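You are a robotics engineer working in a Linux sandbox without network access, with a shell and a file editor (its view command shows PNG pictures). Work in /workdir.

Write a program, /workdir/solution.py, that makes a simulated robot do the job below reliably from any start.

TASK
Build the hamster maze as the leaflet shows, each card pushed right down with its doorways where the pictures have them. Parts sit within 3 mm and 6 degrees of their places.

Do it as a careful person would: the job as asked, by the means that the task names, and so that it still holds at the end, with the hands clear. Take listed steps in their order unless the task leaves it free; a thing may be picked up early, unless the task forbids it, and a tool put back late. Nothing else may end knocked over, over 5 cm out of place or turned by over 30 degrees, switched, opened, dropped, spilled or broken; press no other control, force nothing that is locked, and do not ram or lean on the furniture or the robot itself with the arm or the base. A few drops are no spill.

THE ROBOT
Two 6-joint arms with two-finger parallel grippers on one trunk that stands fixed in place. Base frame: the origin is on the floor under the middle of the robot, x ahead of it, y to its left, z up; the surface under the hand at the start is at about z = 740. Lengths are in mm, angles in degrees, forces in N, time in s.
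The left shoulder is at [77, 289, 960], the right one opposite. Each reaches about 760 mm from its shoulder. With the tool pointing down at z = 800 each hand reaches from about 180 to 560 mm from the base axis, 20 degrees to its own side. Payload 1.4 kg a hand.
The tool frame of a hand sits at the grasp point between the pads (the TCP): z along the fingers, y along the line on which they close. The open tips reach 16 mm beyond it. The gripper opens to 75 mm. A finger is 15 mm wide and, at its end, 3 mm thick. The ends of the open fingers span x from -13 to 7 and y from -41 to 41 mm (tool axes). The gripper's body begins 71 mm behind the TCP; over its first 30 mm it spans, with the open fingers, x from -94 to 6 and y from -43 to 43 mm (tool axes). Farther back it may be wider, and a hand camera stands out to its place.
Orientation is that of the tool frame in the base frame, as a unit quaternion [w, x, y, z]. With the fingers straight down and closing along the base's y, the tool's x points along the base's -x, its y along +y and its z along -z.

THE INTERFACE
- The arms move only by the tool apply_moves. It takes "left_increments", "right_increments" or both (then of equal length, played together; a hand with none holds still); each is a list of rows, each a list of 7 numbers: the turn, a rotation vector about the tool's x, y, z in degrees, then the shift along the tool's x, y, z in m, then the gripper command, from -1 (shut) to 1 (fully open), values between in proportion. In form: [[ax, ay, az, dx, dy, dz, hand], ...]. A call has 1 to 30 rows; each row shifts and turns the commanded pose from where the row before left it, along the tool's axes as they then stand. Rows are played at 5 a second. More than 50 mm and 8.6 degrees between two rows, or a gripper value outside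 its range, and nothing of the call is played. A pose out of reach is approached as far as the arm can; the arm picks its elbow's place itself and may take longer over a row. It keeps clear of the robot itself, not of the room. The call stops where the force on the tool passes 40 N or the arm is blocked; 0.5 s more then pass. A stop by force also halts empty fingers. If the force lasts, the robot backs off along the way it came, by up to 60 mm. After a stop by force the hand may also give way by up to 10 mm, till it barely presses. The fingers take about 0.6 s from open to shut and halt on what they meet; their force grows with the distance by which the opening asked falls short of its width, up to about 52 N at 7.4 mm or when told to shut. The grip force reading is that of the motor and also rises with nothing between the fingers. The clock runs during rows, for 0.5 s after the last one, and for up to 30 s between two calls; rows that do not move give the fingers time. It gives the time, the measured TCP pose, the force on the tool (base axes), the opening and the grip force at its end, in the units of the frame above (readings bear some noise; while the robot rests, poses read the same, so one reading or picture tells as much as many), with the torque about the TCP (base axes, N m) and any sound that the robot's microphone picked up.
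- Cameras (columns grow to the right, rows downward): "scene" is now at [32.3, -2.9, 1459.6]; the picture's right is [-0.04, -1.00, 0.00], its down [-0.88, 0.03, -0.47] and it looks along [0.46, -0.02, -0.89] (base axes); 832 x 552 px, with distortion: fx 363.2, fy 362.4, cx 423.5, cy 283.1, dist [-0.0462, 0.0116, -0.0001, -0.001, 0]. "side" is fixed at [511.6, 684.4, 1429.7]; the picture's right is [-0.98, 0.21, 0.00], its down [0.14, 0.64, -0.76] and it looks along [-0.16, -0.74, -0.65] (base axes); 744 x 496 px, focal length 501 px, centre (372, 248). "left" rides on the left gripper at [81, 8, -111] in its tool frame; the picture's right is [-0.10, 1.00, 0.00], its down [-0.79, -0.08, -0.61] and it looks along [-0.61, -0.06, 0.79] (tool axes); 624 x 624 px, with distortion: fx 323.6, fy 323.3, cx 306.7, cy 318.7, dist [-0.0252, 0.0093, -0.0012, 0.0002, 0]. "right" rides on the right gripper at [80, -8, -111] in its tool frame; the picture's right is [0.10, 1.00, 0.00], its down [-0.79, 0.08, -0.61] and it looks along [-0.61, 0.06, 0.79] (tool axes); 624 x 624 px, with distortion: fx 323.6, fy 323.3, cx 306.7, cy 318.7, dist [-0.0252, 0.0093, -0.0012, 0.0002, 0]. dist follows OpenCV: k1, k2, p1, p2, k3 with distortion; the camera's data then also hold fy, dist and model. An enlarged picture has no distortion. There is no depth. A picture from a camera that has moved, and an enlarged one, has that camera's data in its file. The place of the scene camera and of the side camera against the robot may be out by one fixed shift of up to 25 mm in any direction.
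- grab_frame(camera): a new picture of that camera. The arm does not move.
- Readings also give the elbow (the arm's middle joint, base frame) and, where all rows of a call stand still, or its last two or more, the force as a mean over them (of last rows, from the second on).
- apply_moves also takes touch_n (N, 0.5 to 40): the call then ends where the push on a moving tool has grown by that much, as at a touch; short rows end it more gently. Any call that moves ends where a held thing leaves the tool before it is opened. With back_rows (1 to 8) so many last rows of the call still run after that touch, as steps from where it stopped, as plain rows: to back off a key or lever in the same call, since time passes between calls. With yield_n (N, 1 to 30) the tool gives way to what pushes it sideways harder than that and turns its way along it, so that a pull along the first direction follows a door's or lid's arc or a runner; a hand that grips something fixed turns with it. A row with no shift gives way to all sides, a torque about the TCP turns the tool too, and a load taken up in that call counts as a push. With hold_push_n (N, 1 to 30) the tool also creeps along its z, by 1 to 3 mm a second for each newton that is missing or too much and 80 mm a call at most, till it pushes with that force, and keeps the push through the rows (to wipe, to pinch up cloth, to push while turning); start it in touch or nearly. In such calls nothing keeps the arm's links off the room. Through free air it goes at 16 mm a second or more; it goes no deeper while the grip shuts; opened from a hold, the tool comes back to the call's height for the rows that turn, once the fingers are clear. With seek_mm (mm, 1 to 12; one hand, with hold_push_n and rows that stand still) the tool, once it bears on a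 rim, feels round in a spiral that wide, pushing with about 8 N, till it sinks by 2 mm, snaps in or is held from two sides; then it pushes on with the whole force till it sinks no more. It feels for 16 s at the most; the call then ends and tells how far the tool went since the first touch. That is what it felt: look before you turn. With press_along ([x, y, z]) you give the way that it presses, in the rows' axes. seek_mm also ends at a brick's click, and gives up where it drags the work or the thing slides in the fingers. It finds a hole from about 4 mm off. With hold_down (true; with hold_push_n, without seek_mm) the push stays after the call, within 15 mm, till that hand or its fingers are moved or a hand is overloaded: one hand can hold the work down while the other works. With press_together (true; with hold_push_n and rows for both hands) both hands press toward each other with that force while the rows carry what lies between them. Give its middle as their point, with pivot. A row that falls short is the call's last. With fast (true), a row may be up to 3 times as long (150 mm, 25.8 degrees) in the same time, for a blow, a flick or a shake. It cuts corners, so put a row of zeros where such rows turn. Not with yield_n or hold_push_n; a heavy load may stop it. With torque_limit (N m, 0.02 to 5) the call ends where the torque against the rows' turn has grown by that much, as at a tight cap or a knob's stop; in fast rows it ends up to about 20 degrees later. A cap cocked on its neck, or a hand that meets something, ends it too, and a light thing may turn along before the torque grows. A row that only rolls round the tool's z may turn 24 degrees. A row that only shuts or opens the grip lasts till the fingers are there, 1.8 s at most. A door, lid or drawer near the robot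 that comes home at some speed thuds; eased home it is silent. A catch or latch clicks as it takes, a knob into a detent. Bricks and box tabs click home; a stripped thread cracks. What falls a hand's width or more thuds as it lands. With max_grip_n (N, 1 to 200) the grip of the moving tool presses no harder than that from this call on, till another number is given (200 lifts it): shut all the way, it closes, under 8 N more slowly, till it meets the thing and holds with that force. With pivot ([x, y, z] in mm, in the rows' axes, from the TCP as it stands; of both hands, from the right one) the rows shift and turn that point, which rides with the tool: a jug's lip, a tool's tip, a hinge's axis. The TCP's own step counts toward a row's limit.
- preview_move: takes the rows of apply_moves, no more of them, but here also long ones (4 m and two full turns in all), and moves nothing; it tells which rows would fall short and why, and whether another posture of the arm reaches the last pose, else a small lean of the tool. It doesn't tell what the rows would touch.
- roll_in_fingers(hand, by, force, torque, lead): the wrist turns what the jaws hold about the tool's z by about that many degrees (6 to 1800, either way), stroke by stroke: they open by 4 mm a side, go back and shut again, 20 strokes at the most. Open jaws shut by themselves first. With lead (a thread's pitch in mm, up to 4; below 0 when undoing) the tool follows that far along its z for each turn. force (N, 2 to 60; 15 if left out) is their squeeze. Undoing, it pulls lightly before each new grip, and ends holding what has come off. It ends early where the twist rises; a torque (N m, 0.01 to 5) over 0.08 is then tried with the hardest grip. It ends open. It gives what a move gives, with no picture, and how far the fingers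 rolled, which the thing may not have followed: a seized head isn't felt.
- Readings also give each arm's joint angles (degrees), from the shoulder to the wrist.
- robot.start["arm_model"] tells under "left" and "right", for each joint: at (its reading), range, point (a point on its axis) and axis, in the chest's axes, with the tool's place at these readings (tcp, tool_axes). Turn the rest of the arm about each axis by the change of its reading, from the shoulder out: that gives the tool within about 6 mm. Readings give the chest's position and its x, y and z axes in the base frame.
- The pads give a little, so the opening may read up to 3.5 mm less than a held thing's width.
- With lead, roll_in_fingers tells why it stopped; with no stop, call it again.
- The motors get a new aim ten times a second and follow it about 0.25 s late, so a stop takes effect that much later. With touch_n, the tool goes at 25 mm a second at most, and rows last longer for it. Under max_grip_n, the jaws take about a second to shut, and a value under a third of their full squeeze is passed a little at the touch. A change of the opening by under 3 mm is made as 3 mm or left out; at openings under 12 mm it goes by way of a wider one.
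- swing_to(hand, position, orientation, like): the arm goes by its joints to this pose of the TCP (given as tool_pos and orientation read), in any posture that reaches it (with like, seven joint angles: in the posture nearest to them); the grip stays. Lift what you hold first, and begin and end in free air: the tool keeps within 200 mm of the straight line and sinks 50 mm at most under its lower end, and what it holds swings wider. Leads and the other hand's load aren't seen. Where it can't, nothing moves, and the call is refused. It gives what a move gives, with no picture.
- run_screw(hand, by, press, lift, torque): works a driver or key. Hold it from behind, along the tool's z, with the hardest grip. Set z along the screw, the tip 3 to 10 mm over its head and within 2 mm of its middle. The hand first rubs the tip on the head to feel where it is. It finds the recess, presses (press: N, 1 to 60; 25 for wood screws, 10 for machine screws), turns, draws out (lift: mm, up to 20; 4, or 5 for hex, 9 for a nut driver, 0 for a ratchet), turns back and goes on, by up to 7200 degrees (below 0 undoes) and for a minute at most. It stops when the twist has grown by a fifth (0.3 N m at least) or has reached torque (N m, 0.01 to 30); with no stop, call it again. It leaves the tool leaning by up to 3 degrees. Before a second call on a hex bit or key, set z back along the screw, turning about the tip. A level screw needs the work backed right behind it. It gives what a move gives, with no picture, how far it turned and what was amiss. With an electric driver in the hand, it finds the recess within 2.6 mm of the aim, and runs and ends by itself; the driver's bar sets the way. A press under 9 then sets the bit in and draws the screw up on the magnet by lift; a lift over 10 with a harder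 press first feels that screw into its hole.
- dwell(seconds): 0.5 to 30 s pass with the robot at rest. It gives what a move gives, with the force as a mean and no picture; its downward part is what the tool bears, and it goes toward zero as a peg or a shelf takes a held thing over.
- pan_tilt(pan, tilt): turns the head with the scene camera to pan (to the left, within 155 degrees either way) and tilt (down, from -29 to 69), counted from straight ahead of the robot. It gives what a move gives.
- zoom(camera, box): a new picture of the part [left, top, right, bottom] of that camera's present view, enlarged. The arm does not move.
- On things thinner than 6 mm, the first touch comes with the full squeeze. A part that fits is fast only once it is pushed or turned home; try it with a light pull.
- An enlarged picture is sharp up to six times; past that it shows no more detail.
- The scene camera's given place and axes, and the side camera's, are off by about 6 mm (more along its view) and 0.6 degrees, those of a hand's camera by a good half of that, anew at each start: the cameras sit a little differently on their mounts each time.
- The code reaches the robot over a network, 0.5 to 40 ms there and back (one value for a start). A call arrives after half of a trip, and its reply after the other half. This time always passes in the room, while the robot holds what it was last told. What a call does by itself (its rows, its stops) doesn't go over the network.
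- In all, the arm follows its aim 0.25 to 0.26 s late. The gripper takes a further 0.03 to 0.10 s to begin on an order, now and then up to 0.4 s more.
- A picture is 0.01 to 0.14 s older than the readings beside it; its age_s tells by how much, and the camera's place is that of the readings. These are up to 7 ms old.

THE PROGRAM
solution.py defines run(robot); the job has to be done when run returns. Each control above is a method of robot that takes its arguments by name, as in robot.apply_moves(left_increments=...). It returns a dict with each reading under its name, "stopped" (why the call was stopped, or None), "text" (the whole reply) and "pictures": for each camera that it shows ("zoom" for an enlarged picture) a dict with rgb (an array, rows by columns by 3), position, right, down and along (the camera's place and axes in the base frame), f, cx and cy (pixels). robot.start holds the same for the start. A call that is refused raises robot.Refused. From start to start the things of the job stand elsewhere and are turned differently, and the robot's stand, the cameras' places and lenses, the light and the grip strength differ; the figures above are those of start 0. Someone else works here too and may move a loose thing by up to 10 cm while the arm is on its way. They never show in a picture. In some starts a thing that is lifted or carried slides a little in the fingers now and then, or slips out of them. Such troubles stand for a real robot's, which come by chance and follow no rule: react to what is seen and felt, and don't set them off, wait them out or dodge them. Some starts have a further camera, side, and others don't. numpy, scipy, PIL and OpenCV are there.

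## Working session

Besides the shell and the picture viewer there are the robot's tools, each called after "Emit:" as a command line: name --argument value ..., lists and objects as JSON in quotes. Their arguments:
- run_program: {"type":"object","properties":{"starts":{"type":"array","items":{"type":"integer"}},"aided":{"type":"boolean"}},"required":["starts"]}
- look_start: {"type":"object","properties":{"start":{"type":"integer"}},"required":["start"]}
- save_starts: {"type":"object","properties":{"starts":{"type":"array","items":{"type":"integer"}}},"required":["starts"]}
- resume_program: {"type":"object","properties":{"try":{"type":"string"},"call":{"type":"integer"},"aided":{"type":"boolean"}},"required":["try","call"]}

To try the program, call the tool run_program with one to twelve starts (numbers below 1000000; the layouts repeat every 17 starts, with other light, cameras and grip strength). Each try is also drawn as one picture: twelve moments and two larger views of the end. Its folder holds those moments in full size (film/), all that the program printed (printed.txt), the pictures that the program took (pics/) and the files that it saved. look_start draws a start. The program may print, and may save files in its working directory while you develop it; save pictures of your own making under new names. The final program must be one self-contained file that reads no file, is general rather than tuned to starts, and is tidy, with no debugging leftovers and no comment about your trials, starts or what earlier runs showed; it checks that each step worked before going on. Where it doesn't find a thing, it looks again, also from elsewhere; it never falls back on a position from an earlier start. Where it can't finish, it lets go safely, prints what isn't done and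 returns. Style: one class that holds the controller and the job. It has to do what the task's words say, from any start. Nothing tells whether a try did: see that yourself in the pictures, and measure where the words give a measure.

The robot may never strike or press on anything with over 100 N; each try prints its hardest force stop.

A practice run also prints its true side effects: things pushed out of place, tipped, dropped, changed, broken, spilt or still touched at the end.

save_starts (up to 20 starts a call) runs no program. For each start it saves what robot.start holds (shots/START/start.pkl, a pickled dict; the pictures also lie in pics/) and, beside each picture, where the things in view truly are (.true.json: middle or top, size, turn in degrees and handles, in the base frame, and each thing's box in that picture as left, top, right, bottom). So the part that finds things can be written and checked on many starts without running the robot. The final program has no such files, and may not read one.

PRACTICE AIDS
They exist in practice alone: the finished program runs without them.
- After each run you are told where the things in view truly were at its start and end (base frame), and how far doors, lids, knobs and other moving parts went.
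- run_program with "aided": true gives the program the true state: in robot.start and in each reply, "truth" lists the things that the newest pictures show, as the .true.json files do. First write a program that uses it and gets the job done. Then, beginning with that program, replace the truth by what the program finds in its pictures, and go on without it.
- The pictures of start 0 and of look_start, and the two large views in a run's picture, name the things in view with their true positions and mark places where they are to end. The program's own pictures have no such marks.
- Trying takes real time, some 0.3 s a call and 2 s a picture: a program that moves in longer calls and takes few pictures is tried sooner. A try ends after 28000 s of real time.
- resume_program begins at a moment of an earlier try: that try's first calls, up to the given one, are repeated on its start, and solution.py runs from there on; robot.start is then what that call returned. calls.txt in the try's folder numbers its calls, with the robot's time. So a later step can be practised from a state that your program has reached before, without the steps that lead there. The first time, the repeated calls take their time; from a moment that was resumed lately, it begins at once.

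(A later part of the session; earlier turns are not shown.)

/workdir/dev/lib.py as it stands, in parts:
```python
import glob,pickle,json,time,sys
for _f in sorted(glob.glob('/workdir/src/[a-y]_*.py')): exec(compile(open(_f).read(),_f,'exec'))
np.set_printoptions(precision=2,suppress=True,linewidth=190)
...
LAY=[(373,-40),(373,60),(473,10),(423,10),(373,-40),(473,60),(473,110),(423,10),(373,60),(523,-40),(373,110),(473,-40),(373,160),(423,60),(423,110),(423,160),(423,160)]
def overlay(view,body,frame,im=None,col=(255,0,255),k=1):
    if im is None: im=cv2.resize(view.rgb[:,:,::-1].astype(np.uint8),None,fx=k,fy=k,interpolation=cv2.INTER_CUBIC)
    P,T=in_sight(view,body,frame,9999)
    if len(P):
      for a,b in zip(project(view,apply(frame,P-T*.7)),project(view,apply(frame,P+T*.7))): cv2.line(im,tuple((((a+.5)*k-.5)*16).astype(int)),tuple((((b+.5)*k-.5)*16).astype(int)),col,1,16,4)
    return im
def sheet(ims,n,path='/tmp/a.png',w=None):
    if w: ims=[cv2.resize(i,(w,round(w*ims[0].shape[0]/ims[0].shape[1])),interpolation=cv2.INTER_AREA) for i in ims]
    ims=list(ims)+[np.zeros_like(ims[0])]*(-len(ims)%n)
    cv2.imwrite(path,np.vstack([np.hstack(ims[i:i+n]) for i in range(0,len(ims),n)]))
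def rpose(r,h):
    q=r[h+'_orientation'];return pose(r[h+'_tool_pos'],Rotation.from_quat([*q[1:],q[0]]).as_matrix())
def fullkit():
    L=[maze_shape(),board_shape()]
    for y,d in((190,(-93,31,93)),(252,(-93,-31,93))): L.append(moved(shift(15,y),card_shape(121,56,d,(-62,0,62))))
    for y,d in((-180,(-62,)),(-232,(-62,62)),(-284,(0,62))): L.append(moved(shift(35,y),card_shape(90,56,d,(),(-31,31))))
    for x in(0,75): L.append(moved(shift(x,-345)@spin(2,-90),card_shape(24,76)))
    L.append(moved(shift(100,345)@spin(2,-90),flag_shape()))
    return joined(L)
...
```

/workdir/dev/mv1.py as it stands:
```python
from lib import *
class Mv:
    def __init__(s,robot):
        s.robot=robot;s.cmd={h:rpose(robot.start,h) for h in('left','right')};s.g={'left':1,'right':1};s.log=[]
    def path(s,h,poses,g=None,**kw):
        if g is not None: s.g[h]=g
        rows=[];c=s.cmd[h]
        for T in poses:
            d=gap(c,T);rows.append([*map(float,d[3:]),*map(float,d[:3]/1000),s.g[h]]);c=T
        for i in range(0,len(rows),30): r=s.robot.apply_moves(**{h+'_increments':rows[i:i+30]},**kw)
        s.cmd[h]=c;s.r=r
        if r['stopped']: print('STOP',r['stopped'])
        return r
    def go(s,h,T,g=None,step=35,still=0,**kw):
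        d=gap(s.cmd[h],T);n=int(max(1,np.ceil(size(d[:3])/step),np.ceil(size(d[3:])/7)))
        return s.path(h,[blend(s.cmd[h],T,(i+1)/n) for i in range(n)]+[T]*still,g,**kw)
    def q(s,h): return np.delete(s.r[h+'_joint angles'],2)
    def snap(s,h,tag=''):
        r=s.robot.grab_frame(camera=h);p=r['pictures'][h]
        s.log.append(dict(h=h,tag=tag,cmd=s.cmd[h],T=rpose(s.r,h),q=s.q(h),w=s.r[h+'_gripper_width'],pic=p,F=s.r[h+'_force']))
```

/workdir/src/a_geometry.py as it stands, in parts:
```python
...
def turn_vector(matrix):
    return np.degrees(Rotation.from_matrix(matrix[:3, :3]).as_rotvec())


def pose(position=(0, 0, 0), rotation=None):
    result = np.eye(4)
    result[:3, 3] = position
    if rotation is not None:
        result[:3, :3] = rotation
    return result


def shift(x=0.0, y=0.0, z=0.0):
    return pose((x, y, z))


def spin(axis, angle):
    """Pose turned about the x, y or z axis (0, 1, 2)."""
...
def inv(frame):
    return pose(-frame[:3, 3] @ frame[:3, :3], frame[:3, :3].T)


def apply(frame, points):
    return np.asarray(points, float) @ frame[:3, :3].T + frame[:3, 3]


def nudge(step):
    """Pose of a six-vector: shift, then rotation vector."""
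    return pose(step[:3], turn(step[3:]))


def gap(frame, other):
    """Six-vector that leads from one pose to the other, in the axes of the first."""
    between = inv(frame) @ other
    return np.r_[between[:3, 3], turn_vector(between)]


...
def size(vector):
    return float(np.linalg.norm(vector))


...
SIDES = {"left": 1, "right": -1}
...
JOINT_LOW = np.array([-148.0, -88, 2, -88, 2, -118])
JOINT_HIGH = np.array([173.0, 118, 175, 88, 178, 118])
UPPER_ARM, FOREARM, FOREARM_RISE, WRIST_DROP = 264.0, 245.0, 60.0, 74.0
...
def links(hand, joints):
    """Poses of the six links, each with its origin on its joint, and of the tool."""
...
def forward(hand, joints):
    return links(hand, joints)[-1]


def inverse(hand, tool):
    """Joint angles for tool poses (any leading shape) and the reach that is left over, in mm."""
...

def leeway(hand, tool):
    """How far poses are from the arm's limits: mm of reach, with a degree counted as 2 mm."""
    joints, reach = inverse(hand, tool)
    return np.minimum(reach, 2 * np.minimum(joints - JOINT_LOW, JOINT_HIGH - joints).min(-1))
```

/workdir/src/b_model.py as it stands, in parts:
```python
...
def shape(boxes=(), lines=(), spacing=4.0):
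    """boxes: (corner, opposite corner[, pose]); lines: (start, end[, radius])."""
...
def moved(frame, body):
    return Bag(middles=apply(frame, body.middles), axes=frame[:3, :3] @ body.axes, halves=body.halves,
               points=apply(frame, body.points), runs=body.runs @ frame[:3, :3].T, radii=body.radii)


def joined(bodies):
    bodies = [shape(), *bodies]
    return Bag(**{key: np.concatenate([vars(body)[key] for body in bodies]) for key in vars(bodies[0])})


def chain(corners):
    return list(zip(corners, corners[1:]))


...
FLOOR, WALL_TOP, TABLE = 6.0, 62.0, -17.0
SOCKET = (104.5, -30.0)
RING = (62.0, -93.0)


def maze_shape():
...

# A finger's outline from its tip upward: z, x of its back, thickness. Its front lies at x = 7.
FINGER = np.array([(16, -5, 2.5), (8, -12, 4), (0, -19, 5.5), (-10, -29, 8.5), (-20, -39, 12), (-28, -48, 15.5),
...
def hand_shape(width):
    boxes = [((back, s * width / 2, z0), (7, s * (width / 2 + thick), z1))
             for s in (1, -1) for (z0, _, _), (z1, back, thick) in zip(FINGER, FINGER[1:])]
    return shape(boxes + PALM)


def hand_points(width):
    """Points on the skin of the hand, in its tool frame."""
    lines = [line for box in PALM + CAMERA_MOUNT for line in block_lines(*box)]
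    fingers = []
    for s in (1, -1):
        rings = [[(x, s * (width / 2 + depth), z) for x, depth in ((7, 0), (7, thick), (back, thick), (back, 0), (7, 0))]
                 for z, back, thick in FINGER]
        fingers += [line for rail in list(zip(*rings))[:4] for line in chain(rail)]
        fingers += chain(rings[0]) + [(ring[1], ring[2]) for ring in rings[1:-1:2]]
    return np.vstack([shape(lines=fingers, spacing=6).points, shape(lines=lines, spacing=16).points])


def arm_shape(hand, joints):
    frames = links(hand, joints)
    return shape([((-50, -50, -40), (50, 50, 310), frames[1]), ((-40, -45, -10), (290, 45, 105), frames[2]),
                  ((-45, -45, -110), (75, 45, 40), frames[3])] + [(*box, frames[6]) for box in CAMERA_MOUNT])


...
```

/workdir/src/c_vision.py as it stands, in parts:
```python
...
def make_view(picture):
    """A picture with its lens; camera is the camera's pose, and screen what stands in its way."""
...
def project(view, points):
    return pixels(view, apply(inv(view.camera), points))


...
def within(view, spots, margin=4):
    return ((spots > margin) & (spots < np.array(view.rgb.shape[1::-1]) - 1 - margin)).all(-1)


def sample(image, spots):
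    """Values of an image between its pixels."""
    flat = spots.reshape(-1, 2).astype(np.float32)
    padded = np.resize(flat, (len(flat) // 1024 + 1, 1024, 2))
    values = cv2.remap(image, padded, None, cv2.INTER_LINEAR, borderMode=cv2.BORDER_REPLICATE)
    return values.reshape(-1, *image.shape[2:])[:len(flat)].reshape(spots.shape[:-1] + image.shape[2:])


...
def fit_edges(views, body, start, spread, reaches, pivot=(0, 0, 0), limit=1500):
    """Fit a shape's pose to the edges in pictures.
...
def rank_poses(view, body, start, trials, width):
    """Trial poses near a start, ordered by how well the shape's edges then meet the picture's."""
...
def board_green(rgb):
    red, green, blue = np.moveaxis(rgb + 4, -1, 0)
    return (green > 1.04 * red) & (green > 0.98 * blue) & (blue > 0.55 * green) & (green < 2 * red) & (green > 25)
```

```bash
cd /workdir; cat > src/d_arm.py <<'EOF'

# ---------------------------------------------------------------- what the readings miss
# An arm's errors: its mount (6), joint offsets (6), sag (6), play (6) and a local rest at the tool (6).

STIFFNESS = np.array([1.0, 1.0, 1.0, 0.12, 0.12, 0.12])
FRICTION = np.array([0.4, 1.5, 1.2, 1.6, 1.15, 0.75])
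SCATTER = np.array([0.05, 0.3, 0.22, 0.15, 0.15, 0.12])
PLAY = np.array([0.2, 0.05, 0.02, 0.08, 0.17, 0.07])
SAG = np.array([0, 0.05, 0.02, 0.5, 0.3, 0])
LOCAL_DOUBT = np.array([0.6, 0.6, 0.6, 0.17, 0.17, 0.17])
ERROR_DOUBT = np.r_[[9] * 3, [1.2] * 3, [2.5] * 6, SAG * 0.6, PLAY * 0.5, LOCAL_DOUBT]


def new_arm(hand):
    return Bag(hand=hand, base=np.eye(4), errors=np.r_[np.zeros(12), SAG, np.zeros(12)],
               covariance=np.diag(ERROR_DOUBT**2), friction=np.array([-FRICTION, FRICTION]), slack=np.zeros(6),
               joints=None, aim=None, width=75.0, grip=1.0, mount=None, seen_at=np.zeros(6), held=None, hold=None)


def weight_torques(hand, joints):
    """Torque of the arm's own weight on each joint, in N m."""
    angles = np.radians(np.moveaxis(joints, -1, 0))
    fore, pitch = angles[1] + angles[2], angles[1] + angles[2] + angles[3]
    wrist = (1.05 + 0.52 * np.sin(angles[4])) * np.sin(pitch)
    elbow = 4.95 * np.sin(fore) - 1.44 * np.cos(fore) + wrist
    sway = -0.52 * np.cos(angles[4]) * np.cos(pitch)
    return np.stack([0 * fore, 8.5 * np.sin(angles[1]) + elbow, elbow, wrist, sway, 0 * fore], -1)


def joint_errors(arm, joints, errors):
    return errors[6:12] + errors[12:18] * weight_torques(arm.hand, joints) + errors[18:24] * arm.slack


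def arm_mount(arm, errors):
    shoulder = shift(60, 300 * SIDES[arm.hand], 960)
    return arm.base @ shoulder @ nudge(errors[:6]) @ inv(shoulder)


def tool_at(arm, joints=None, errors=None):
    """True pose of the tool in the kit's frame, by default as the arm stands."""
    joints, errors = arm.joints if joints is None else joints, arm.errors if errors is None else errors
    return arm_mount(arm, errors) @ forward(arm.hand, joints + joint_errors(arm, joints, errors)) @ nudge(errors[24:])


def joints_for(arm, tools):
    """Joint readings that bring the tool to true poses, and the leeway there (mm; a degree counts as 2)."""
    true, reach = inverse(arm.hand, inv(arm_mount(arm, arm.errors)) @ tools @ inv(nudge(arm.errors[24:])))
    joints = true - joint_errors(arm, true - joint_errors(arm, true, arm.errors), arm.errors)
    limits = np.minimum(np.minimum(joints, true) - JOINT_LOW, JOINT_HIGH - np.maximum(joints, true)).min(-1)
    return joints, np.minimum(np.minimum(reach, spare_reach(joints[..., 2])), 2 * limits)


def slopes_of(function, values):
    """How a pose changes, in its own axes, with each of the values that it is made from."""
    here = function(values)
    return np.transpose([gap(here, function(values + 0.01 * axis)) / 0.01 for axis in np.eye(len(values))])


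def foresee(arm):
    """Let the local rest fade with the way gone since the last look; gives slopes and doubt of the tool's pose."""
    kept = 0.9 * np.exp(-size(arm.joints - arm.seen_at) / 15)
    fade = np.r_[np.ones(24), [kept] * 6]
    arm.errors, arm.seen_at = arm.errors * fade, arm.joints
    arm.covariance = arm.covariance * np.outer(fade, fade) + np.diag((1 - fade**2) * ERROR_DOUBT**2)
    slopes = slopes_of(lambda errors: tool_at(arm, errors=errors), arm.errors)
    return slopes @ arm.covariance @ slopes.T


def learn(arm, tool, doubt):
    """Kalman step of an arm's errors toward a tool pose that a picture has shown."""
    errors = arm.errors
    for _ in range(2):
        slopes = slopes_of(lambda values: tool_at(arm, errors=values), errors)
        miss = gap(tool_at(arm, errors=errors), tool) + slopes @ (errors - arm.errors)
        gain = arm.covariance @ slopes.T @ np.linalg.inv(slopes @ arm.covariance @ slopes.T + np.diag(doubt**2))
        errors = arm.errors + gain @ miss
    arm.errors, arm.covariance = errors, arm.covariance - gain @ slopes @ arm.covariance


def lag_for_force(arm, joints, point, force):
    """How far the joints' aims must lead for a point of the tool (kit frame) to push with a force."""
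    tool = tool_at(arm, joints)
    lever = inv(tool) @ pose(point)
    slopes = slopes_of(lambda values: tool_at(arm, values) @ lever, joints)
    return np.degrees(slopes[:3].T @ force) / 1000 / STIFFNESS
EOF
python3 - <<'EOF'
import re
p='/workdir/src/a_geometry.py';s=open(p).read()
i=s.index('def leeway')
s=s[:i]+'''def spare_reach(elbow):
    """Reach that is left at an angle of the elbow, in mm."""
    fore, bend = np.hypot(FOREARM, FOREARM_RISE), np.radians(elbow) - np.arctan2(FOREARM_RISE, FOREARM)
    return np.sign(bend) * (UPPER_ARM + fore - np.sqrt(UPPER_ARM**2 + fore**2 + 2 * UPPER_ARM * fore * np.cos(bend)))


def reading_pose(reply, hand):
    w, *vector = reply[hand + "_orientation"]
    return pose(reply[hand + "_tool_pos"], Rotation.from_quat([*vector, w]).as_matrix())
'''
open(p,'w').write(s)
p='/workdir/src/b_model.py';s=open(p).read()
s=s.replace('''def hand_points(width):''','''def finger_outline(width):
    """The edges of the fingers that the hand's camera sees against the background."""
    front = [(5.9, 1.7, 15), (5.9, 3.35, 8), (6, 4.65, 0), (7.3, 5, -8), (7.55, 6.3, -16), (7.8, 10.3, -26),
             (7.8, 14.4, -36), (7.8, 18.6, -46)]
    back = [(-4, 0, 15), (-10.3, 0, 8), (-17.7, 0, 0), (-27.9, 0.65, -12), (-38.6, 1.35, -24), (-48, 1.75, -36)]
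    tip = [(7, 0.3, 11.1), (7, 0.9, 11.1), (7, 1.5, 11.1)]
    return shape(lines=[line for s in (1, -1) for edge in (front, back, tip)
                        for line in chain([(x, s * (width / 2 + y), z) for x, y, z in edge])], spacing=2)


def hand_points(width):''')
open(p,'w').write(s)
EOF
cat > build.py <<'EOF'
import glob,sys,re
s=''.join(open(f).read() for f in sorted(glob.glob('/workdir/src/[a-y]*_*.py')))
if 'final' in sys.argv: s=''.join(l for l in s.splitlines(True) if not l.rstrip().endswith('#D'))
else: s+=open('/workdir/dev/hook.py').read()
open('/workdir/solution.py','w').write(s);compile(s,'solution.py','exec');print(len(s.splitlines()),'lines')
EOF
python3 - <<'EOF'
p='/workdir/dev/lib.py';s=open(p).read()
s=s.replace("for _f in sorted(glob.glob('/workdir/src/[a-y]_*.py')): exec(compile(open(_f).read(),_f,'exec'))","_s=''.join(open(_f).read() for _f in sorted(glob.glob('/workdir/src/[a-y]*_*.py')));open('/tmp/all.py','w').write(_s);exec(compile(_s,'/tmp/all.py','exec'))")
open(p,'w').write(s)
EOF
cd dev; cat > t10.py <<'EOF'
from lib import *
def grav(h,q):
    fr=links(h,q);sd=SIDES[h]
    ax=[-sd*fr[0][:3,2],fr[1][:3,1],fr[2][:3,1],fr[3][:3,1],sd*fr[4][:3,0],sd*fr[5][:3,2]]
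    ms=[(1,1.47,(0,0,132)),(2,.98,(122,0,54)),(3,.47,(0,0,-55)),(4,.4,(0,0,0)),(5,.7,(0,0,-75))]
    return np.array([sum(m*np.cross(apply(fr[k],c)-fr[j][:3,3],[0,0,-9.81e-3])@ax[j] for k,m,c in ms if k>=j) for j in range(6)])
for h in SIDES:
  for q in([10,30,80,50,70,10],[40,50,60,30,120,-30]): print(grav(h,np.array(q,float)),weight_torques(h,np.array(q,float)))
a=new_arm('left');a.errors+=np.random.randn(30)*ERROR_DOUBT;q=np.array([10,30,80,50,70,10.]);print(joints_for(a,tool_at(a,q)))
# finger calibration
x,_=pickle.load(open('t8.pkl','rb'));M=x[-34*6:].reshape(-1,6);k=4
for s in range(17):
    if s in(3,7): continue
    r=pickle.load(open(f'../shots/{s}/start.pkl','rb'))
    for h in SIDES:
        v=make_view(r['pictures'][h]);mount=inv(rpose(r,h))@v.camera;v.camera=np.eye(4)
        B=moved(inv(mount),finger_outline(75))
        f=fit_edges([v],B,np.eye(4),[2,2,5,.3,.3,.3],[14,10,7,5,3,2,2]);m2=inv(f.pose@inv(mount))
        c=shift(81,0,-111);ref=inv(c@nudge(M[k])@inv(c))@mount;k+=1
        print(s,h,round(f.share,2),f.step,gap(ref@inv(m2),np.eye(4)))
EOF
python3 t10.py
```

```text
[0.   9.92 5.67 0.53 0.17 0.  ] [0.   9.92 5.67 0.53 0.17 0.  ]
[ 0.   12.62  6.1   0.96 -0.2  -0.  ] [ 0.   12.62  6.11  0.96 -0.2   0.  ]
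[0.   9.92 5.67 0.53 0.17 0.  ] [0.   9.92 5.67 0.53 0.17 0.  ]
[ 0.   12.62  6.1   0.96 -0.2  -0.  ] [ 0.   12.62  6.11  0.96 -0.2   0.  ]
(array([10., 30., 80., 50., 70., 10.]), np.float64(62.068808778019175))
0 left 0.9 [ 0.76 -2.21 -2.3   0.11 -0.13 -0.11] [-0.    0.03  0.11  0.09  0.04  0.07]
0 right 0.85 [ 1.54  0.01 -0.59 -0.08  0.17  0.05] [-0.06  0.1   0.29 -0.13 -0.09  0.1 ]
1 left 0.97 [ 0.87 -0.38  6.26 -0.17 -0.15 -0.1 ] [-0.17  0.11  0.22  0.16 -0.08  0.25]
1 right 0.94 [ 2.07 -3.56 -2.19  0.    0.25  0.13] [-0.1  -0.    0.18 -0.06 -0.01 -0.04]
2 left 0.94 [-0.13 -2.01  4.09  0.   -0.35 -0.26] [-0.03  0.17  0.05  0.25  0.02  0.36]
2 right 0.97 [ 0.18  0.56 -2.92 -0.06  0.14 -0.01] [ 0.02 -0.07 -0.06 -0.09  0.04 -0.14]
4 left 0.98 [ 1.73 -0.93 -0.69  0.15 -0.11 -0.39] [ 0.03 -0.06  0.08  0.02  0.11 -0.11]
4 right 0.95 [ 1.27  0.69  0.34 -0.06  0.38  0.13] [ 0.01 -0.12 -0.1  -0.18  0.04 -0.25]
5 left 0.99 [ 0.02  0.58 -7.07 -0.06 -0.26 -0.48] [ 0.03 -0.04 -0.11  0.06  0.01 -0.04]
5 right 0.96 [ 0.8  -1.32  3.01 -0.    0.13  0.07] [ 0.01  0.   -0.01 -0.02 -0.01  0.  ]
6 left 0.96 [ 0.2   0.81 -4.14  0.05  0.01  0.01] [ 0.06  0.   -0.11  0.02  0.07  0.02]
6 right 0.99 [ 0.46  0.2   1.17 -0.17  0.27  0.22] [ 0.   -0.01 -0.14 -0.08 -0.08 -0.04]
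8 left 0.97 [-2.28  0.23 -4.97 -0.16 -0.49 -0.32] [-0.04  0.1  -0.03  0.15 -0.04  0.19]
8 right 0.98 [ 1.87 -0.66 -2.79  0.    0.16  0.04] [ 0.   -0.06  0.08 -0.05  0.05 -0.12]
9 left 0.92 [ 0.43  1.58  0.35 -0.34 -0.01 -0.05] [-0.12 -0.11 -0.09 -0.03 -0.3  -0.17]
9 right 0.99 [ 0.06  1.17  2.28  0.02  0.   -0.05] [ 0.06 -0.01 -0.13 -0.01  0.03 -0.02]
10 left 1.0 [ 1.74  1.92 -2.39  0.1  -0.03 -0.11] [ 0.06  0.02 -0.08  0.07  0.12  0.05]
10 right 0.97 [-1.63 -1.17  3.27 -0.03  0.04  0.21] [-0.    0.03  0.07 -0.03  0.02  0.05]
11 left 0.94 [-0.13  1.95 -4.36  0.04  0.16  0.08] [ 0.07 -0.07 -0.06 -0.08  0.07 -0.13]
11 right 0.98 [ 0.13 -0.97 -2.28  0.08  0.2   0.14] [ 0.03 -0.05 -0.11 -0.09  0.03 -0.1 ]
12 left 0.96 [ 0.86  1.6   2.52  0.04 -0.26 -0.19] [0.03 0.17 0.01 0.24 0.16 0.35]
12 right 0.99 [-2.07  0.03  8.58 -0.16  0.11  0.18] [-0.02 -0.04 -0.06 -0.1  -0.08 -0.09]
13 left 0.98 [ 0.4  -1.95  9.12  0.14 -0.02  0.04] [-0.09  0.03  0.15  0.04  0.03  0.09]
13 right 0.98 [-1.25  1.87 -1.89  0.04  0.03 -0.01] [-0.05 -0.04  0.15 -0.04  0.1  -0.1 ]
14 left 0.98 [ 0.34 -0.76 -1.24 -0.21 -0.14 -0.17] [-0.01  0.02 -0.02  0.06 -0.05  0.04]
14 right 0.97 [ 0.85 -3.41  0.22  0.11  0.08  0.02] [ 0.01  0.04 -0.    0.04 -0.01  0.1 ]
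15 left 0.98 [ 2.56 -0.09  9.37  0.01 -0.09 -0.17] [ 0.12  0.15 -0.35  0.16 -0.04  0.28]
15 right 0.95 [-2.17 -1.3  -6.9   0.12 -0.13 -0.24] [ 0.1  -0.09 -0.08 -0.02  0.06 -0.13]
16 left 0.96 [ 1.45 -4.07  0.22  0.11  0.13  0.28] [-0.11  0.11  0.08  0.06 -0.08  0.2 ]
16 right 0.97 [-0.83  1.16 -5.5  -0.02  0.04 -0.14] [-0.08 -0.08  0.31 -0.07  0.16 -0.16]
```

Emit:
save_starts --starts '[17,18,19,20,21,22,23,24,25,26,27,28,29,30,31,32,33]'

```text
shots/17: start.pkl, pics/000_scene.true.json, pics/000_right.true.json, pics/000_left.true.json, pics/000_side.true.json
shots/18: start.pkl, pics/000_scene.true.json, pics/000_right.true.json, pics/000_left.true.json, pics/000_side.true.json
shots/19: start.pkl, pics/000_scene.true.json, pics/000_right.true.json, pics/000_left.true.json, pics/000_side.true.json
shots/20: start.pkl, pics/000_scene.true.json, pics/000_right.true.json, pics/000_left.true.json, pics/000_side.true.json
shots/21: start.pkl, pics/000_scene.true.json, pics/000_right.true.json, pics/000_left.true.json, pics/000_side.true.json
shots/22: start.pkl, pics/000_scene.true.json, pics/000_right.true.json, pics/000_left.true.json, pics/000_side.true.json
shots/23: start.pkl, pics/000_scene.true.json, pics/000_right.true.json, pics/000_left.true.json, pics/000_side.true.json
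shots/24: start.pkl, pics/000_scene.true.json, pics/000_right.true.json, pics/000_left.true.json, pics/000_side.true.json
shots/25: start.pkl, pics/000_scene.true.json, pics/000_right.true.json, pics/000_left.true.json, pics/000_side.true.json
shots/26: start.pkl, pics/000_scene.true.json, pics/000_right.true.json, pics/000_left.true.json, pics/000_side.true.json
shots/27: start.pkl, pics/000_scene.true.json, pics/000_right.true.json, pics/000_left.true.json, pics/000_side.true.json
shots/28: start.pkl, pics/000_scene.true.json, pics/000_right.true.json, pics/000_left.true.json, pics/000_side.true.json
shots/29: start.pkl, pics/000_scene.true.json, pics/000_right.true.json, pics/000_left.true.json, pics/000_side.true.json
shots/30: start.pkl, pics/000_scene.true.json, pics/000_right.true.json, pics/000_left.true.json, pics/000_side.true.json
shots/31: start.pkl, pics/000_scene.true.json, pics/000_right.true.json, pics/000_left.true.json, pics/000_side.true.json
shots/32: start.pkl, pics/000_scene.true.json, pics/000_right.true.json, pics/000_left.true.json, pics/000_side.true.json
shots/33: start.pkl, pics/000_scene.true.json, pics/000_right.true.json, pics/000_left.true.json, pics/000_side.true.json
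```

```bash
cd /workdir/dev; cat > t11.py <<'EOF'
from lib import *
ims=[]
for s in range(17,33):
    r=pickle.load(open(f'../shots/{s}/start.pkl','rb'));v=make_view(r['pictures']['scene']);ims.append(v.rgb[:,:,::-1].astype(np.uint8))
    t={t['name']:t for c in('scene','left','right') for t in json.load(open(f'../shots/{s}/pics/000_{c}.true.json'))['things']}
    print(s,r['head pan, tilt'],[ (k[:8],t[k]['centre'],t[k]['yaw']) for k in t if k in('hamster maze leaflet','maze base','blue maze card','purple treat cup')],list(r['pictures']))
sheet(ims,4,w=480)
EOF
python3 t11.py
```

```text
17 [1.9, 61.5] [('purple t', [517.0, 13.0, 768.0], -5.0), ('blue maz', [388.0, 150.0, 785.0], 0.0), ('maze bas', [373.0, -40.0, 788.0], -90.0), ('hamster ', [672.0, 28.0, 873.0], -86.0)] ['scene', 'right', 'left', 'side']
18 [1.3, 63.2] [('purple t', [424.0, 406.0, 768.0], 125.0), ('blue maz', [388.0, 250.0, 785.0], 0.0), ('maze bas', [373.0, 60.0, 788.0], -90.0), ('hamster ', [691.0, 70.0, 873.0], -99.0)] ['scene', 'right', 'left', 'side']
19 [-3.1, 60.4] [('purple t', [481.0, 395.0, 768.0], 69.0), ('blue maz', [488.0, 200.0, 785.0], 0.0)] ['scene', 'right', 'left', 'side']
20 [0.5, 68.8] [('purple t', [374.0, 418.0, 751.0], 50.0), ('blue maz', [438.0, 200.0, 785.0], 0.0)] ['scene', 'right', 'left', 'side']
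21 [-3.9, 62.6] [('purple t', [372.0, 273.0, 768.0], 89.0), ('blue maz', [388.0, 150.0, 785.0], 0.0), ('maze bas', [373.0, -40.0, 788.0], -90.0), ('hamster ', [655.0, 40.0, 873.0], -93.0)] ['scene', 'right', 'left', 'side']
22 [12.8, 53.8] [('purple t', [561.0, 470.0, 751.0], -175.0), ('blue maz', [488.0, 250.0, 785.0], 0.0)] ['scene', 'right', 'left', 'side']
23 [16.7, 55.9] [('purple t', [300.0, 469.0, 755.0], 88.0), ('blue maz', [488.0, 300.0, 785.0], 0.0), ('maze bas', [473.0, 110.0, 788.0], -90.0)] ['scene', 'right', 'left', 'side']
24 [14.1, 60.1] [('purple t', [457.0, 429.0, 755.0], -5.0), ('blue maz', [438.0, 200.0, 785.0], 0.0), ('maze bas', [423.0, 10.0, 788.0], -90.0), ('hamster ', [725.0, 88.0, 873.0], -89.0)] ['scene', 'right', 'left', 'side']
25 [1.7, 68.8] [('purple t', [206.0, 304.0, 755.0], -91.0), ('blue maz', [388.0, 250.0, 785.0], 0.0), ('maze bas', [373.0, 60.0, 788.0], -90.0)] ['scene', 'right', 'left', 'side']
26 [8.1, 53.2] [('purple t', [495.0, 374.0, 751.0], 180.0), ('blue maz', [538.0, 150.0, 785.0], 0.0)] ['scene', 'right', 'left', 'side']
27 [25.6, 64.4] [('purple t', [208.0, 423.0, 751.0], 103.0), ('blue maz', [388.0, 300.0, 785.0], 0.0), ('maze bas', [373.0, 110.0, 788.0], -90.0)] ['scene', 'right', 'left', 'side']
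28 [7.2, 51.3] [('purple t', [298.0, 57.0, 755.0], 86.0), ('blue maz', [488.0, 150.0, 785.0], 0.0)] ['scene', 'right', 'left', 'side']
29 [20.6, 67.9] [('purple t', [236.0, 567.0, 755.0], 2.0), ('blue maz', [388.0, 350.0, 785.0], 0.0), ('maze bas', [373.0, 160.0, 788.0], -90.0)] ['scene', 'right', 'left', 'side']
30 [16.5, 55.9] [('purple t', [406.0, 421.0, 768.0], -103.0), ('blue maz', [438.0, 250.0, 785.0], 0.0), ('maze bas', [423.0, 60.0, 788.0], -90.0)] ['scene', 'right', 'left', 'side']
31 [6.4, 61.4] [('purple t', [482.0, 519.0, 751.0], -179.0), ('blue maz', [438.0, 300.0, 785.0], 0.0), ('maze bas', [423.0, 110.0, 788.0], -90.0)] ['scene', 'right', 'left', 'side']
32 [23.0, 59.4] [('purple t', [346.0, 470.0, 768.0], -33.0), ('blue maz', [438.0, 350.0, 785.0], 0.0), ('maze bas', [423.0, 160.0, 788.0], -90.0)] ['scene', 'right', 'left', 'side']
```

View /tmp/a.png

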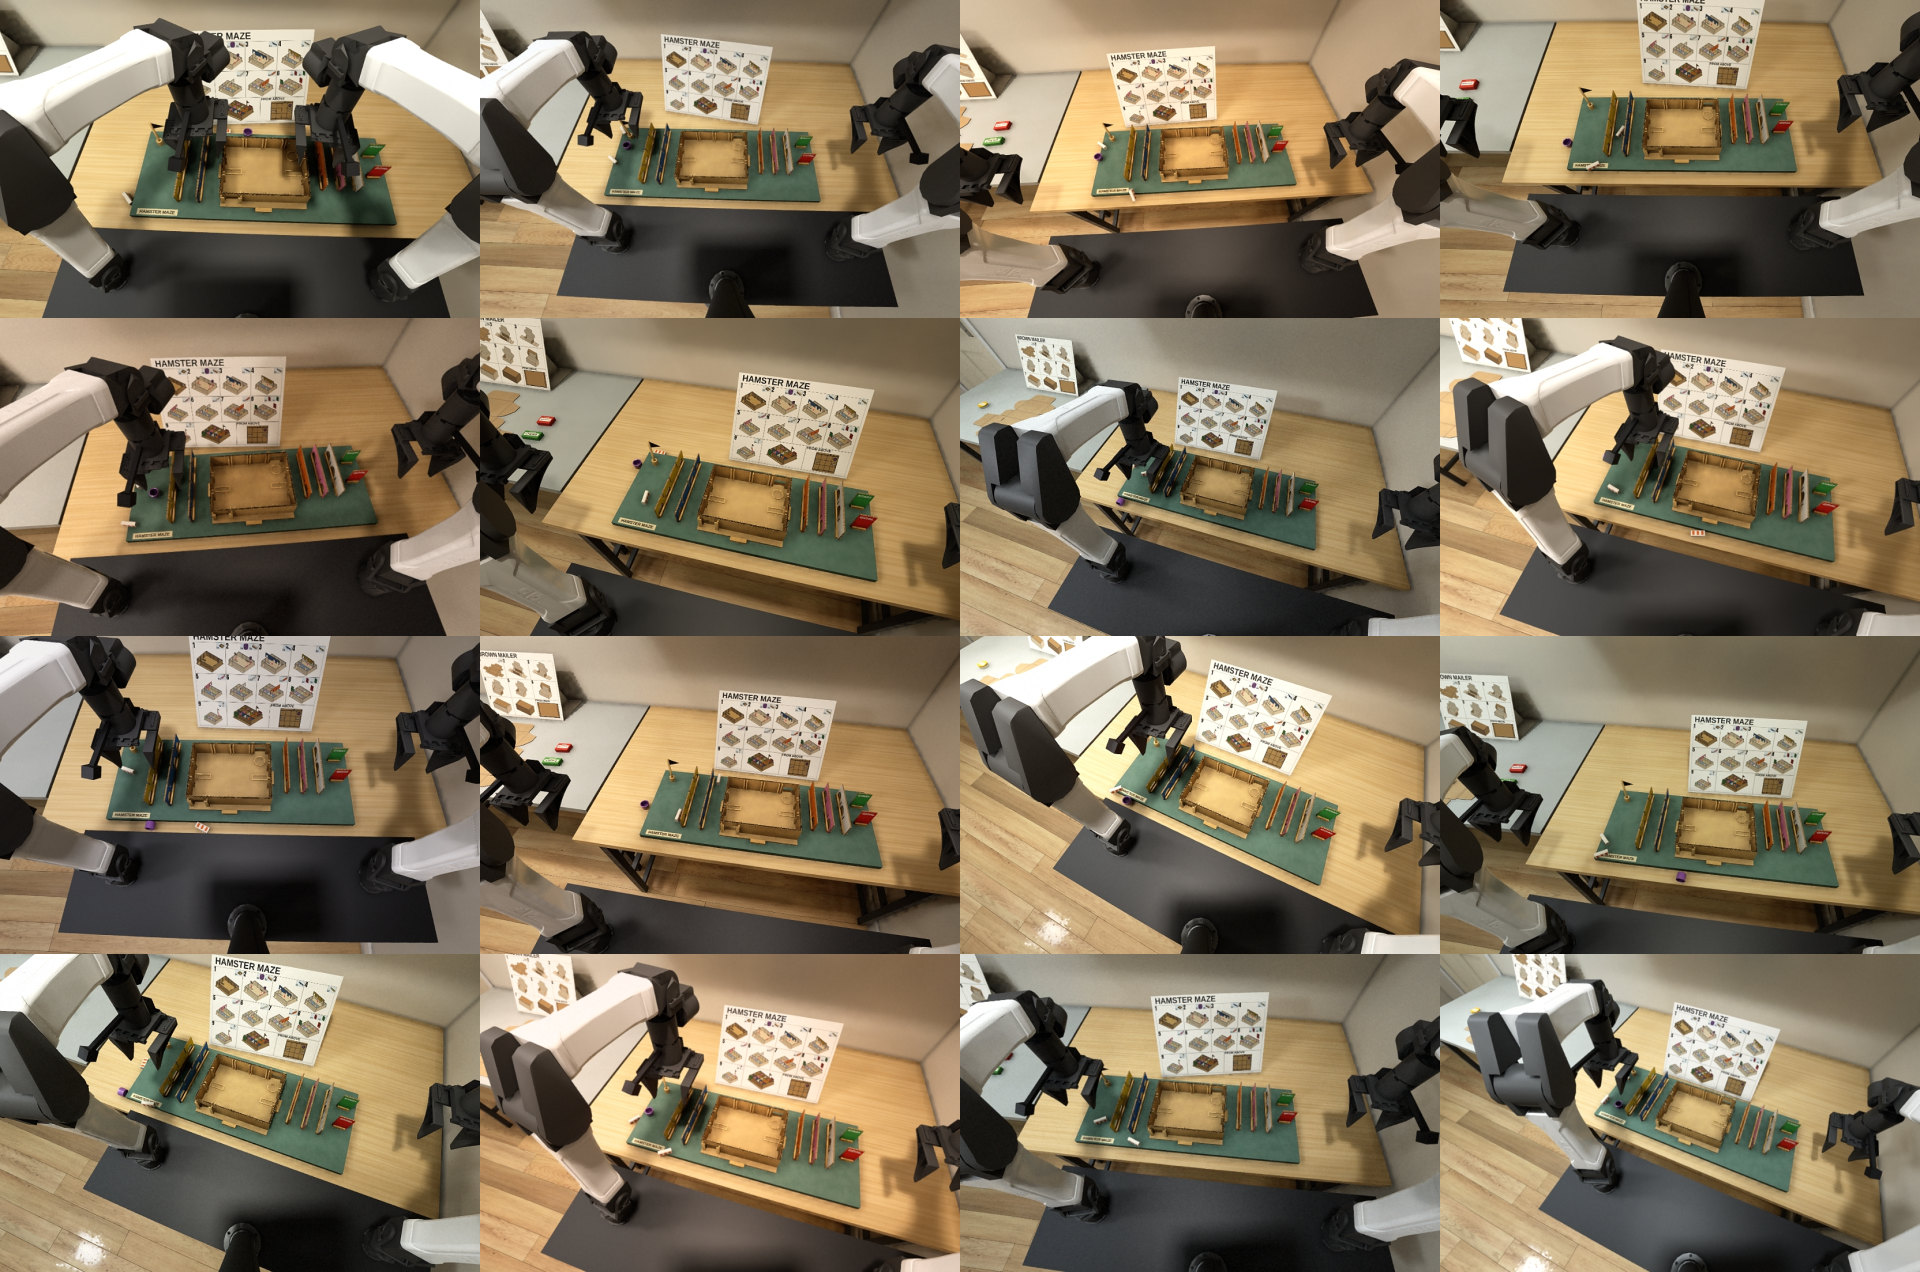

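```bash
cd /workdir; python3 - <<'EOF'
p='/workdir/src/b_model.py';s=open(p).read()
s=s.replace('''# A finger's outline''','''def leaflet_shape():
    """The leaflet on its easel, with its origin in the middle of its foot."""
    corners = [(0, -210, 0), (0, 210, 0), (LEAFLET_LEAN, 210, 265), (LEAFLET_LEAN, -210, 265), (0, -210, 0)]
    slant = spin(1, np.degrees(np.arctan2(LEAFLET_LEAN, 265)))
    return shape([((0.5, -210, 0), (20, 210, np.hypot(LEAFLET_LEAN, 265)), slant), ((60, -210, 0), (195, 210, 120))],
                 chain(corners), 8)


# A finger's outline''')
s=s.replace("RING = (62.0, -93.0)\n","RING = (62.0, -93.0)\nLEAFLET_LEAN = 94.0\n")
open(p,'w').write(s)
p='/workdir/src/c_vision.py';s=open(p).read()
s+='''

def plan_view(view, mask, z, low, high, cell):
    """A mask as it falls on a level plane, between two corners; rows run along x and columns along y."""
    x, y = np.meshgrid(*(np.arange(a, b, cell) for a, b in zip(low, high)), indexing="ij")
    spots = project(view, np.stack([x, y, np.full(x.shape, z)], -1))
    return np.where(within(view, spots), sample(mask.astype(np.float32), spots), 0).astype(np.float32)


def board_poses(view, z):
    """Likely poses of the board in a picture, from its green around the maze."""
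    cell, low = 6, (-100, -900)
    green = plan_view(view, board_green(view.smooth), z, low, (1100, 900), cell)
    x, y = np.meshgrid(np.arange(-330, 331, cell), np.arange(-480, 481, cell), indexing="ij")
    found = []
    for angle in range(-24, 25, 2):
        u, v = np.abs(np.moveaxis(apply(spin(2, -angle), np.stack([x, y, 0 * x], -1)), -1, 0)[:2])
        pattern = np.where((u < 150) & (v < 390), 1, -1.0 * ((u < 190) & (v < 430))) - 2 * ((u < 110) & (v < 120))
        _, score, _, (column, row) = cv2.minMaxLoc(cv2.matchTemplate(green, pattern.astype(np.float32), cv2.TM_CCORR))
        found.append((-score, angle, low[0] + 330 + row * cell, low[1] + 480 + column * cell))
    return [shift(x, y, z) @ spin(2, angle) for _, angle, x, y in sorted(found)[:3]]


def search(view, body, start, trials, spread, width, pivot=(0, 0, 0), enough=0.75, count=4):
    """Fit a shape from the best few trial poses that differ; gives the best fit."""
    fits, tried = [], []
    for trial in rank_poses(view, body, start, trials, width):
        if all(np.abs(gap(trial, other) / spread).max() > 0.5 for other in tried):
            tried.append(trial)
            fits.append(fit_edges([view], body, trial, spread, [2.5 * width, 1.5 * width, 5, 3, 2, 2], pivot, 800))
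            if len(fits) == count or fits[-1].share > enough:
                break
    return max(fits, key=lambda fit: fit.share)
'''
open(p,'w').write(s)
EOF
cd dev; cat > t12.py <<'EOF'
from lib import *
K=fullkit();LF=leaflet_shape();ims=[]
for s in range(34):
    r=pickle.load(open(f'../shots/{s}/start.pkl','rb'));v=make_view(r['pictures']['scene']);t0=time.time()
    v.screen=joined([arm_shape(h,np.delete(r[h+'_joint angles'],2)) for h in SIDES]+[moved(rpose(r,h),hand_shape(75)) for h in SIDES])
    c=board_poses(v,757)
    f=max((fit_edges([v],K,T,[15,15,10,1,1,2],[8,6,4,3,2,2]) for T in c),key=lambda f:f.share)
    v.camera=inv(f.pose)@v.camera;v.screen=joined([moved(inv(f.pose),v.screen),K])
    tr=[shift(x,y,TABLE)@spin(2,a) for x in range(150,260,8) for y in range(-160,161,8) for a in range(-15,16,3)]
    g=search(v,LF,shift(200,0,TABLE),tr,np.array([8,8,1,.2,1,2]),4)
    t={t['name']:t for c in('scene','left','right') for t in json.load(open(f'../shots/{s}/pics/000_{c}.true.json'))['things']}.get('hamster maze leaflet')
    print(s,f.pose[:3,3]-[*LAY[s%17],757],turn_vector(f.pose),round(f.share,2),'| leaflet',g.pose[:3,3],turn_vector(g.pose),round(g.share,2),t and (np.array(t['centre'])-[*LAY[s%17],757],t['yaw']),round(time.time()-t0,1))
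    if s in(0,1,6,10,21,32): ims.append(overlay(v,LF,g.pose))
sheet(ims,3,w=640)
EOF
python3 t12.py
```

```text
0 [-0.97 -3.92  2.91] [0.08 0.02 0.12] 0.79 | leaflet [232.42 144.62 -17.15] [ 0.07 -0.32 13.55] 0.41 (array([299.,  68., 116.]), -86.0) 0.9
1 [ 7.22 -3.64  6.61] [-0.4  -0.02  0.17] 0.82 | leaflet [228.22  25.81 -17.01] [-0.08  0.36 -9.46] 0.79 None 1.0
2 [9.3  9.63 9.27] [0.33 0.25 0.03] 0.77 | leaflet [195.74  97.67 -16.52] [-0.03  1.38  2.78] 0.68 None 1.0
3 [13.21 -2.81  5.11] [-0.32  0.24 -0.32] 0.79 | leaflet [222.84 -45.5  -16.42] [ 0.13  2.02 -3.91] 0.58 None 1.1
4 [14.02  0.68 -7.94] [ 0.26 -0.   -0.08] 0.77 | leaflet [165.42  89.25 -17.02] [-0.06  0.47 -1.1 ] 0.64 (array([282.,  80., 116.]), -93.0) 1.1
5 [14.81  2.36 -1.77] [ 0.53  0.45 -0.4 ] 0.79 | leaflet [ 198.15 -114.39  -16.65] [0.06 1.24 0.61] 0.65 None 1.1
6 [18.35  8.97 13.13] [ 1.27 -0.64 -0.24] 0.51 | leaflet [214.55  59.39 -17.17] [-0.02  0.05  2.22] 0.64 None 1.1
7 [-4.94  1.25  6.65] [ 0.31  0.12 -0.12] 0.78 | leaflet [211.13  78.42 -17.21] [-0.01 -0.42  1.1 ] 0.73 None 0.9
8 [13.38  5.86  9.27] [ 0.41  0.28 -0.01] 0.84 | leaflet [215.48 -75.51 -17.3 ] [ 0.02 -0.54 -1.51] 0.63 None 1.0
9 [-3.    1.39 16.54] [-0.08 -0.33 -0.05] 0.75 | leaflet [200.82 -12.48 -16.88] [ 0.06  0.48 -0.57] 0.63 None 1.0
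10 [ -3.5  -18.52  12.99] [-0.48  0.41 -0.24] 0.84 | leaflet [211.62  14.8  -16.99] [-0.04  0.64 -0.43] 0.65 None 1.1
11 [  7.13 -15.95  10.02] [-0.32 -0.11 -0.07] 0.8 | leaflet [199.47 -91.49 -16.61] [0.04 1.3  2.31] 0.71 None 1.0
12 [ 8.4  -7.72 -0.71] [-0.37  0.35  0.12] 0.79 | leaflet [203.06   0.15 -17.03] [-0.07  0.42  5.76] 0.66 (array([293.,   9., 116.]), -84.0) 1.0
13 [ 13.8  -11.91  11.82] [ 0.18 -0.17 -0.38] 0.81 | leaflet [221.79 -29.47 -17.22] [-0.01  0.25  1.52] 0.7 None 1.0
14 [ 4.63 -7.62  1.09] [ 0.15 -0.13 -0.12] 0.84 | leaflet [210.19 -66.2  -17.09] [-0.02  0.34  9.67] 0.64 None 0.9
15 [ 2.22  3.5  10.96] [-0.09 -0.18 -0.46] 0.8 | leaflet [176.95  25.79 -16.99] [-0.09  0.24 -0.78] 0.76 None 0.9
16 [ -1.02 -16.61  14.58] [-0.34 -0.01 -0.04] 0.77 | leaflet [210.11   4.61 -16.59] [ 0.03  1.74 -3.37] 0.66 None 1.1
17 [ 0.91 -4.84 11.68] [ 0.28 -0.53 -0.05] 0.77 | leaflet [212.31  -8.13 -16.89] [-0.02  0.42  4.3 ] 0.92 (array([299.,  68., 116.]), -86.0) 0.6
18 [23.1  -7.1  -1.86] [-0.08  0.11 -0.42] 0.79 | leaflet [228.45  25.34 -17.03] [-0.1   0.02 -9.46] 0.75 (array([318.,  10., 116.]), -99.0) 0.8
19 [-8.34  6.07 16.3 ] [ 0.02 -0.34  0.36] 0.8 | leaflet [195.71  97.89 -16.57] [-0.03  1.55  2.71] 0.67 None 0.9
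20 [-11.43   2.13  10.66] [-0.18  0.54 -0.08] 0.8 | leaflet [223.35 -46.06 -16.62] [ 0.05  1.31 -3.92] 0.6 None 0.9
21 [-14.3   -7.7   15.57] [-0.02  0.36  0.33] 0.76 | leaflet [190.03  87.62 -16.72] [-0.02  1.04 -3.38] 0.74 (array([282.,  80., 116.]), -93.0) 1.1
22 [ -5.38 -11.17   6.06] [-0.06  0.1  -0.24] 0.84 | leaflet [ 197.5  -114.65  -16.45] [0.08 1.93 0.67] 0.65 None 0.9
23 [  8.81 -10.58   4.69] [-0.67  0.1  -0.06] 0.79 | leaflet [211.79  65.81 -16.84] [-0.04  1.25  1.19] 0.7 None 1.0
24 [-4.46 -5.89  7.13] [ 0.27  0.12 -0.44] 0.78 | leaflet [211.12  79.03 -17.18] [-0.03 -0.35  1.06] 0.75 (array([302.,  78., 116.]), -89.0) 1.0
25 [-11.25  -4.43   9.2 ] [-0.33  0.    0.27] 0.84 | leaflet [215.11 -75.51 -17.15] [-0.01  0.1  -1.58] 0.64 None 1.1
26 [ 7.03 -3.8   8.95] [-0.03  0.38 -0.43] 0.83 | leaflet [200.82 -13.18 -16.96] [ 0.06  0.6  -0.65] 0.61 None 1.1
27 [-12.61   6.38   5.67] [-0.17  0.09 -0.13] 0.83 | leaflet [211.67  15.43 -16.93] [-0.07  0.34 -0.45] 0.71 None 1.1
28 [11.38 -1.49  1.4 ] [0.05 0.53 0.14] 0.84 | leaflet [199.66 -91.92 -17.23] [ 0.11 -0.5   2.57] 0.7 None 0.9
29 [-14.93   2.09   1.  ] [-0.15  0.28  0.25] 0.83 | leaflet [202.94   0.19 -17.1 ] [-0.06  0.16  5.75] 0.72 None 1.1
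30 [21.58  8.9  14.48] [ 0.2  -0.04  0.  ] 0.77 | leaflet [221.81 -29.29 -16.6 ] [0.04 1.85 1.51] 0.63 None 1.1
31 [-5.73 -3.06 11.85] [-0.05  0.4   0.64] 0.81 | leaflet [210.77 -65.37 -16.54] [-0.05  2.    9.42] 0.65 None 1.1
32 [  0.74 -12.03  20.2 ] [ 0.25  0.53 -0.08] 0.78 | leaflet [178.37  26.93 -16.51] [ 0.04  1.73 -1.37] 0.7 None 1.2
33 [ -7.44 -10.22   9.72] [0.17 0.19 0.51] 0.86 | leaflet [210.13   4.55 -17.3 ] [-0.09 -0.3  -3.32] 0.73 None 1.0
```

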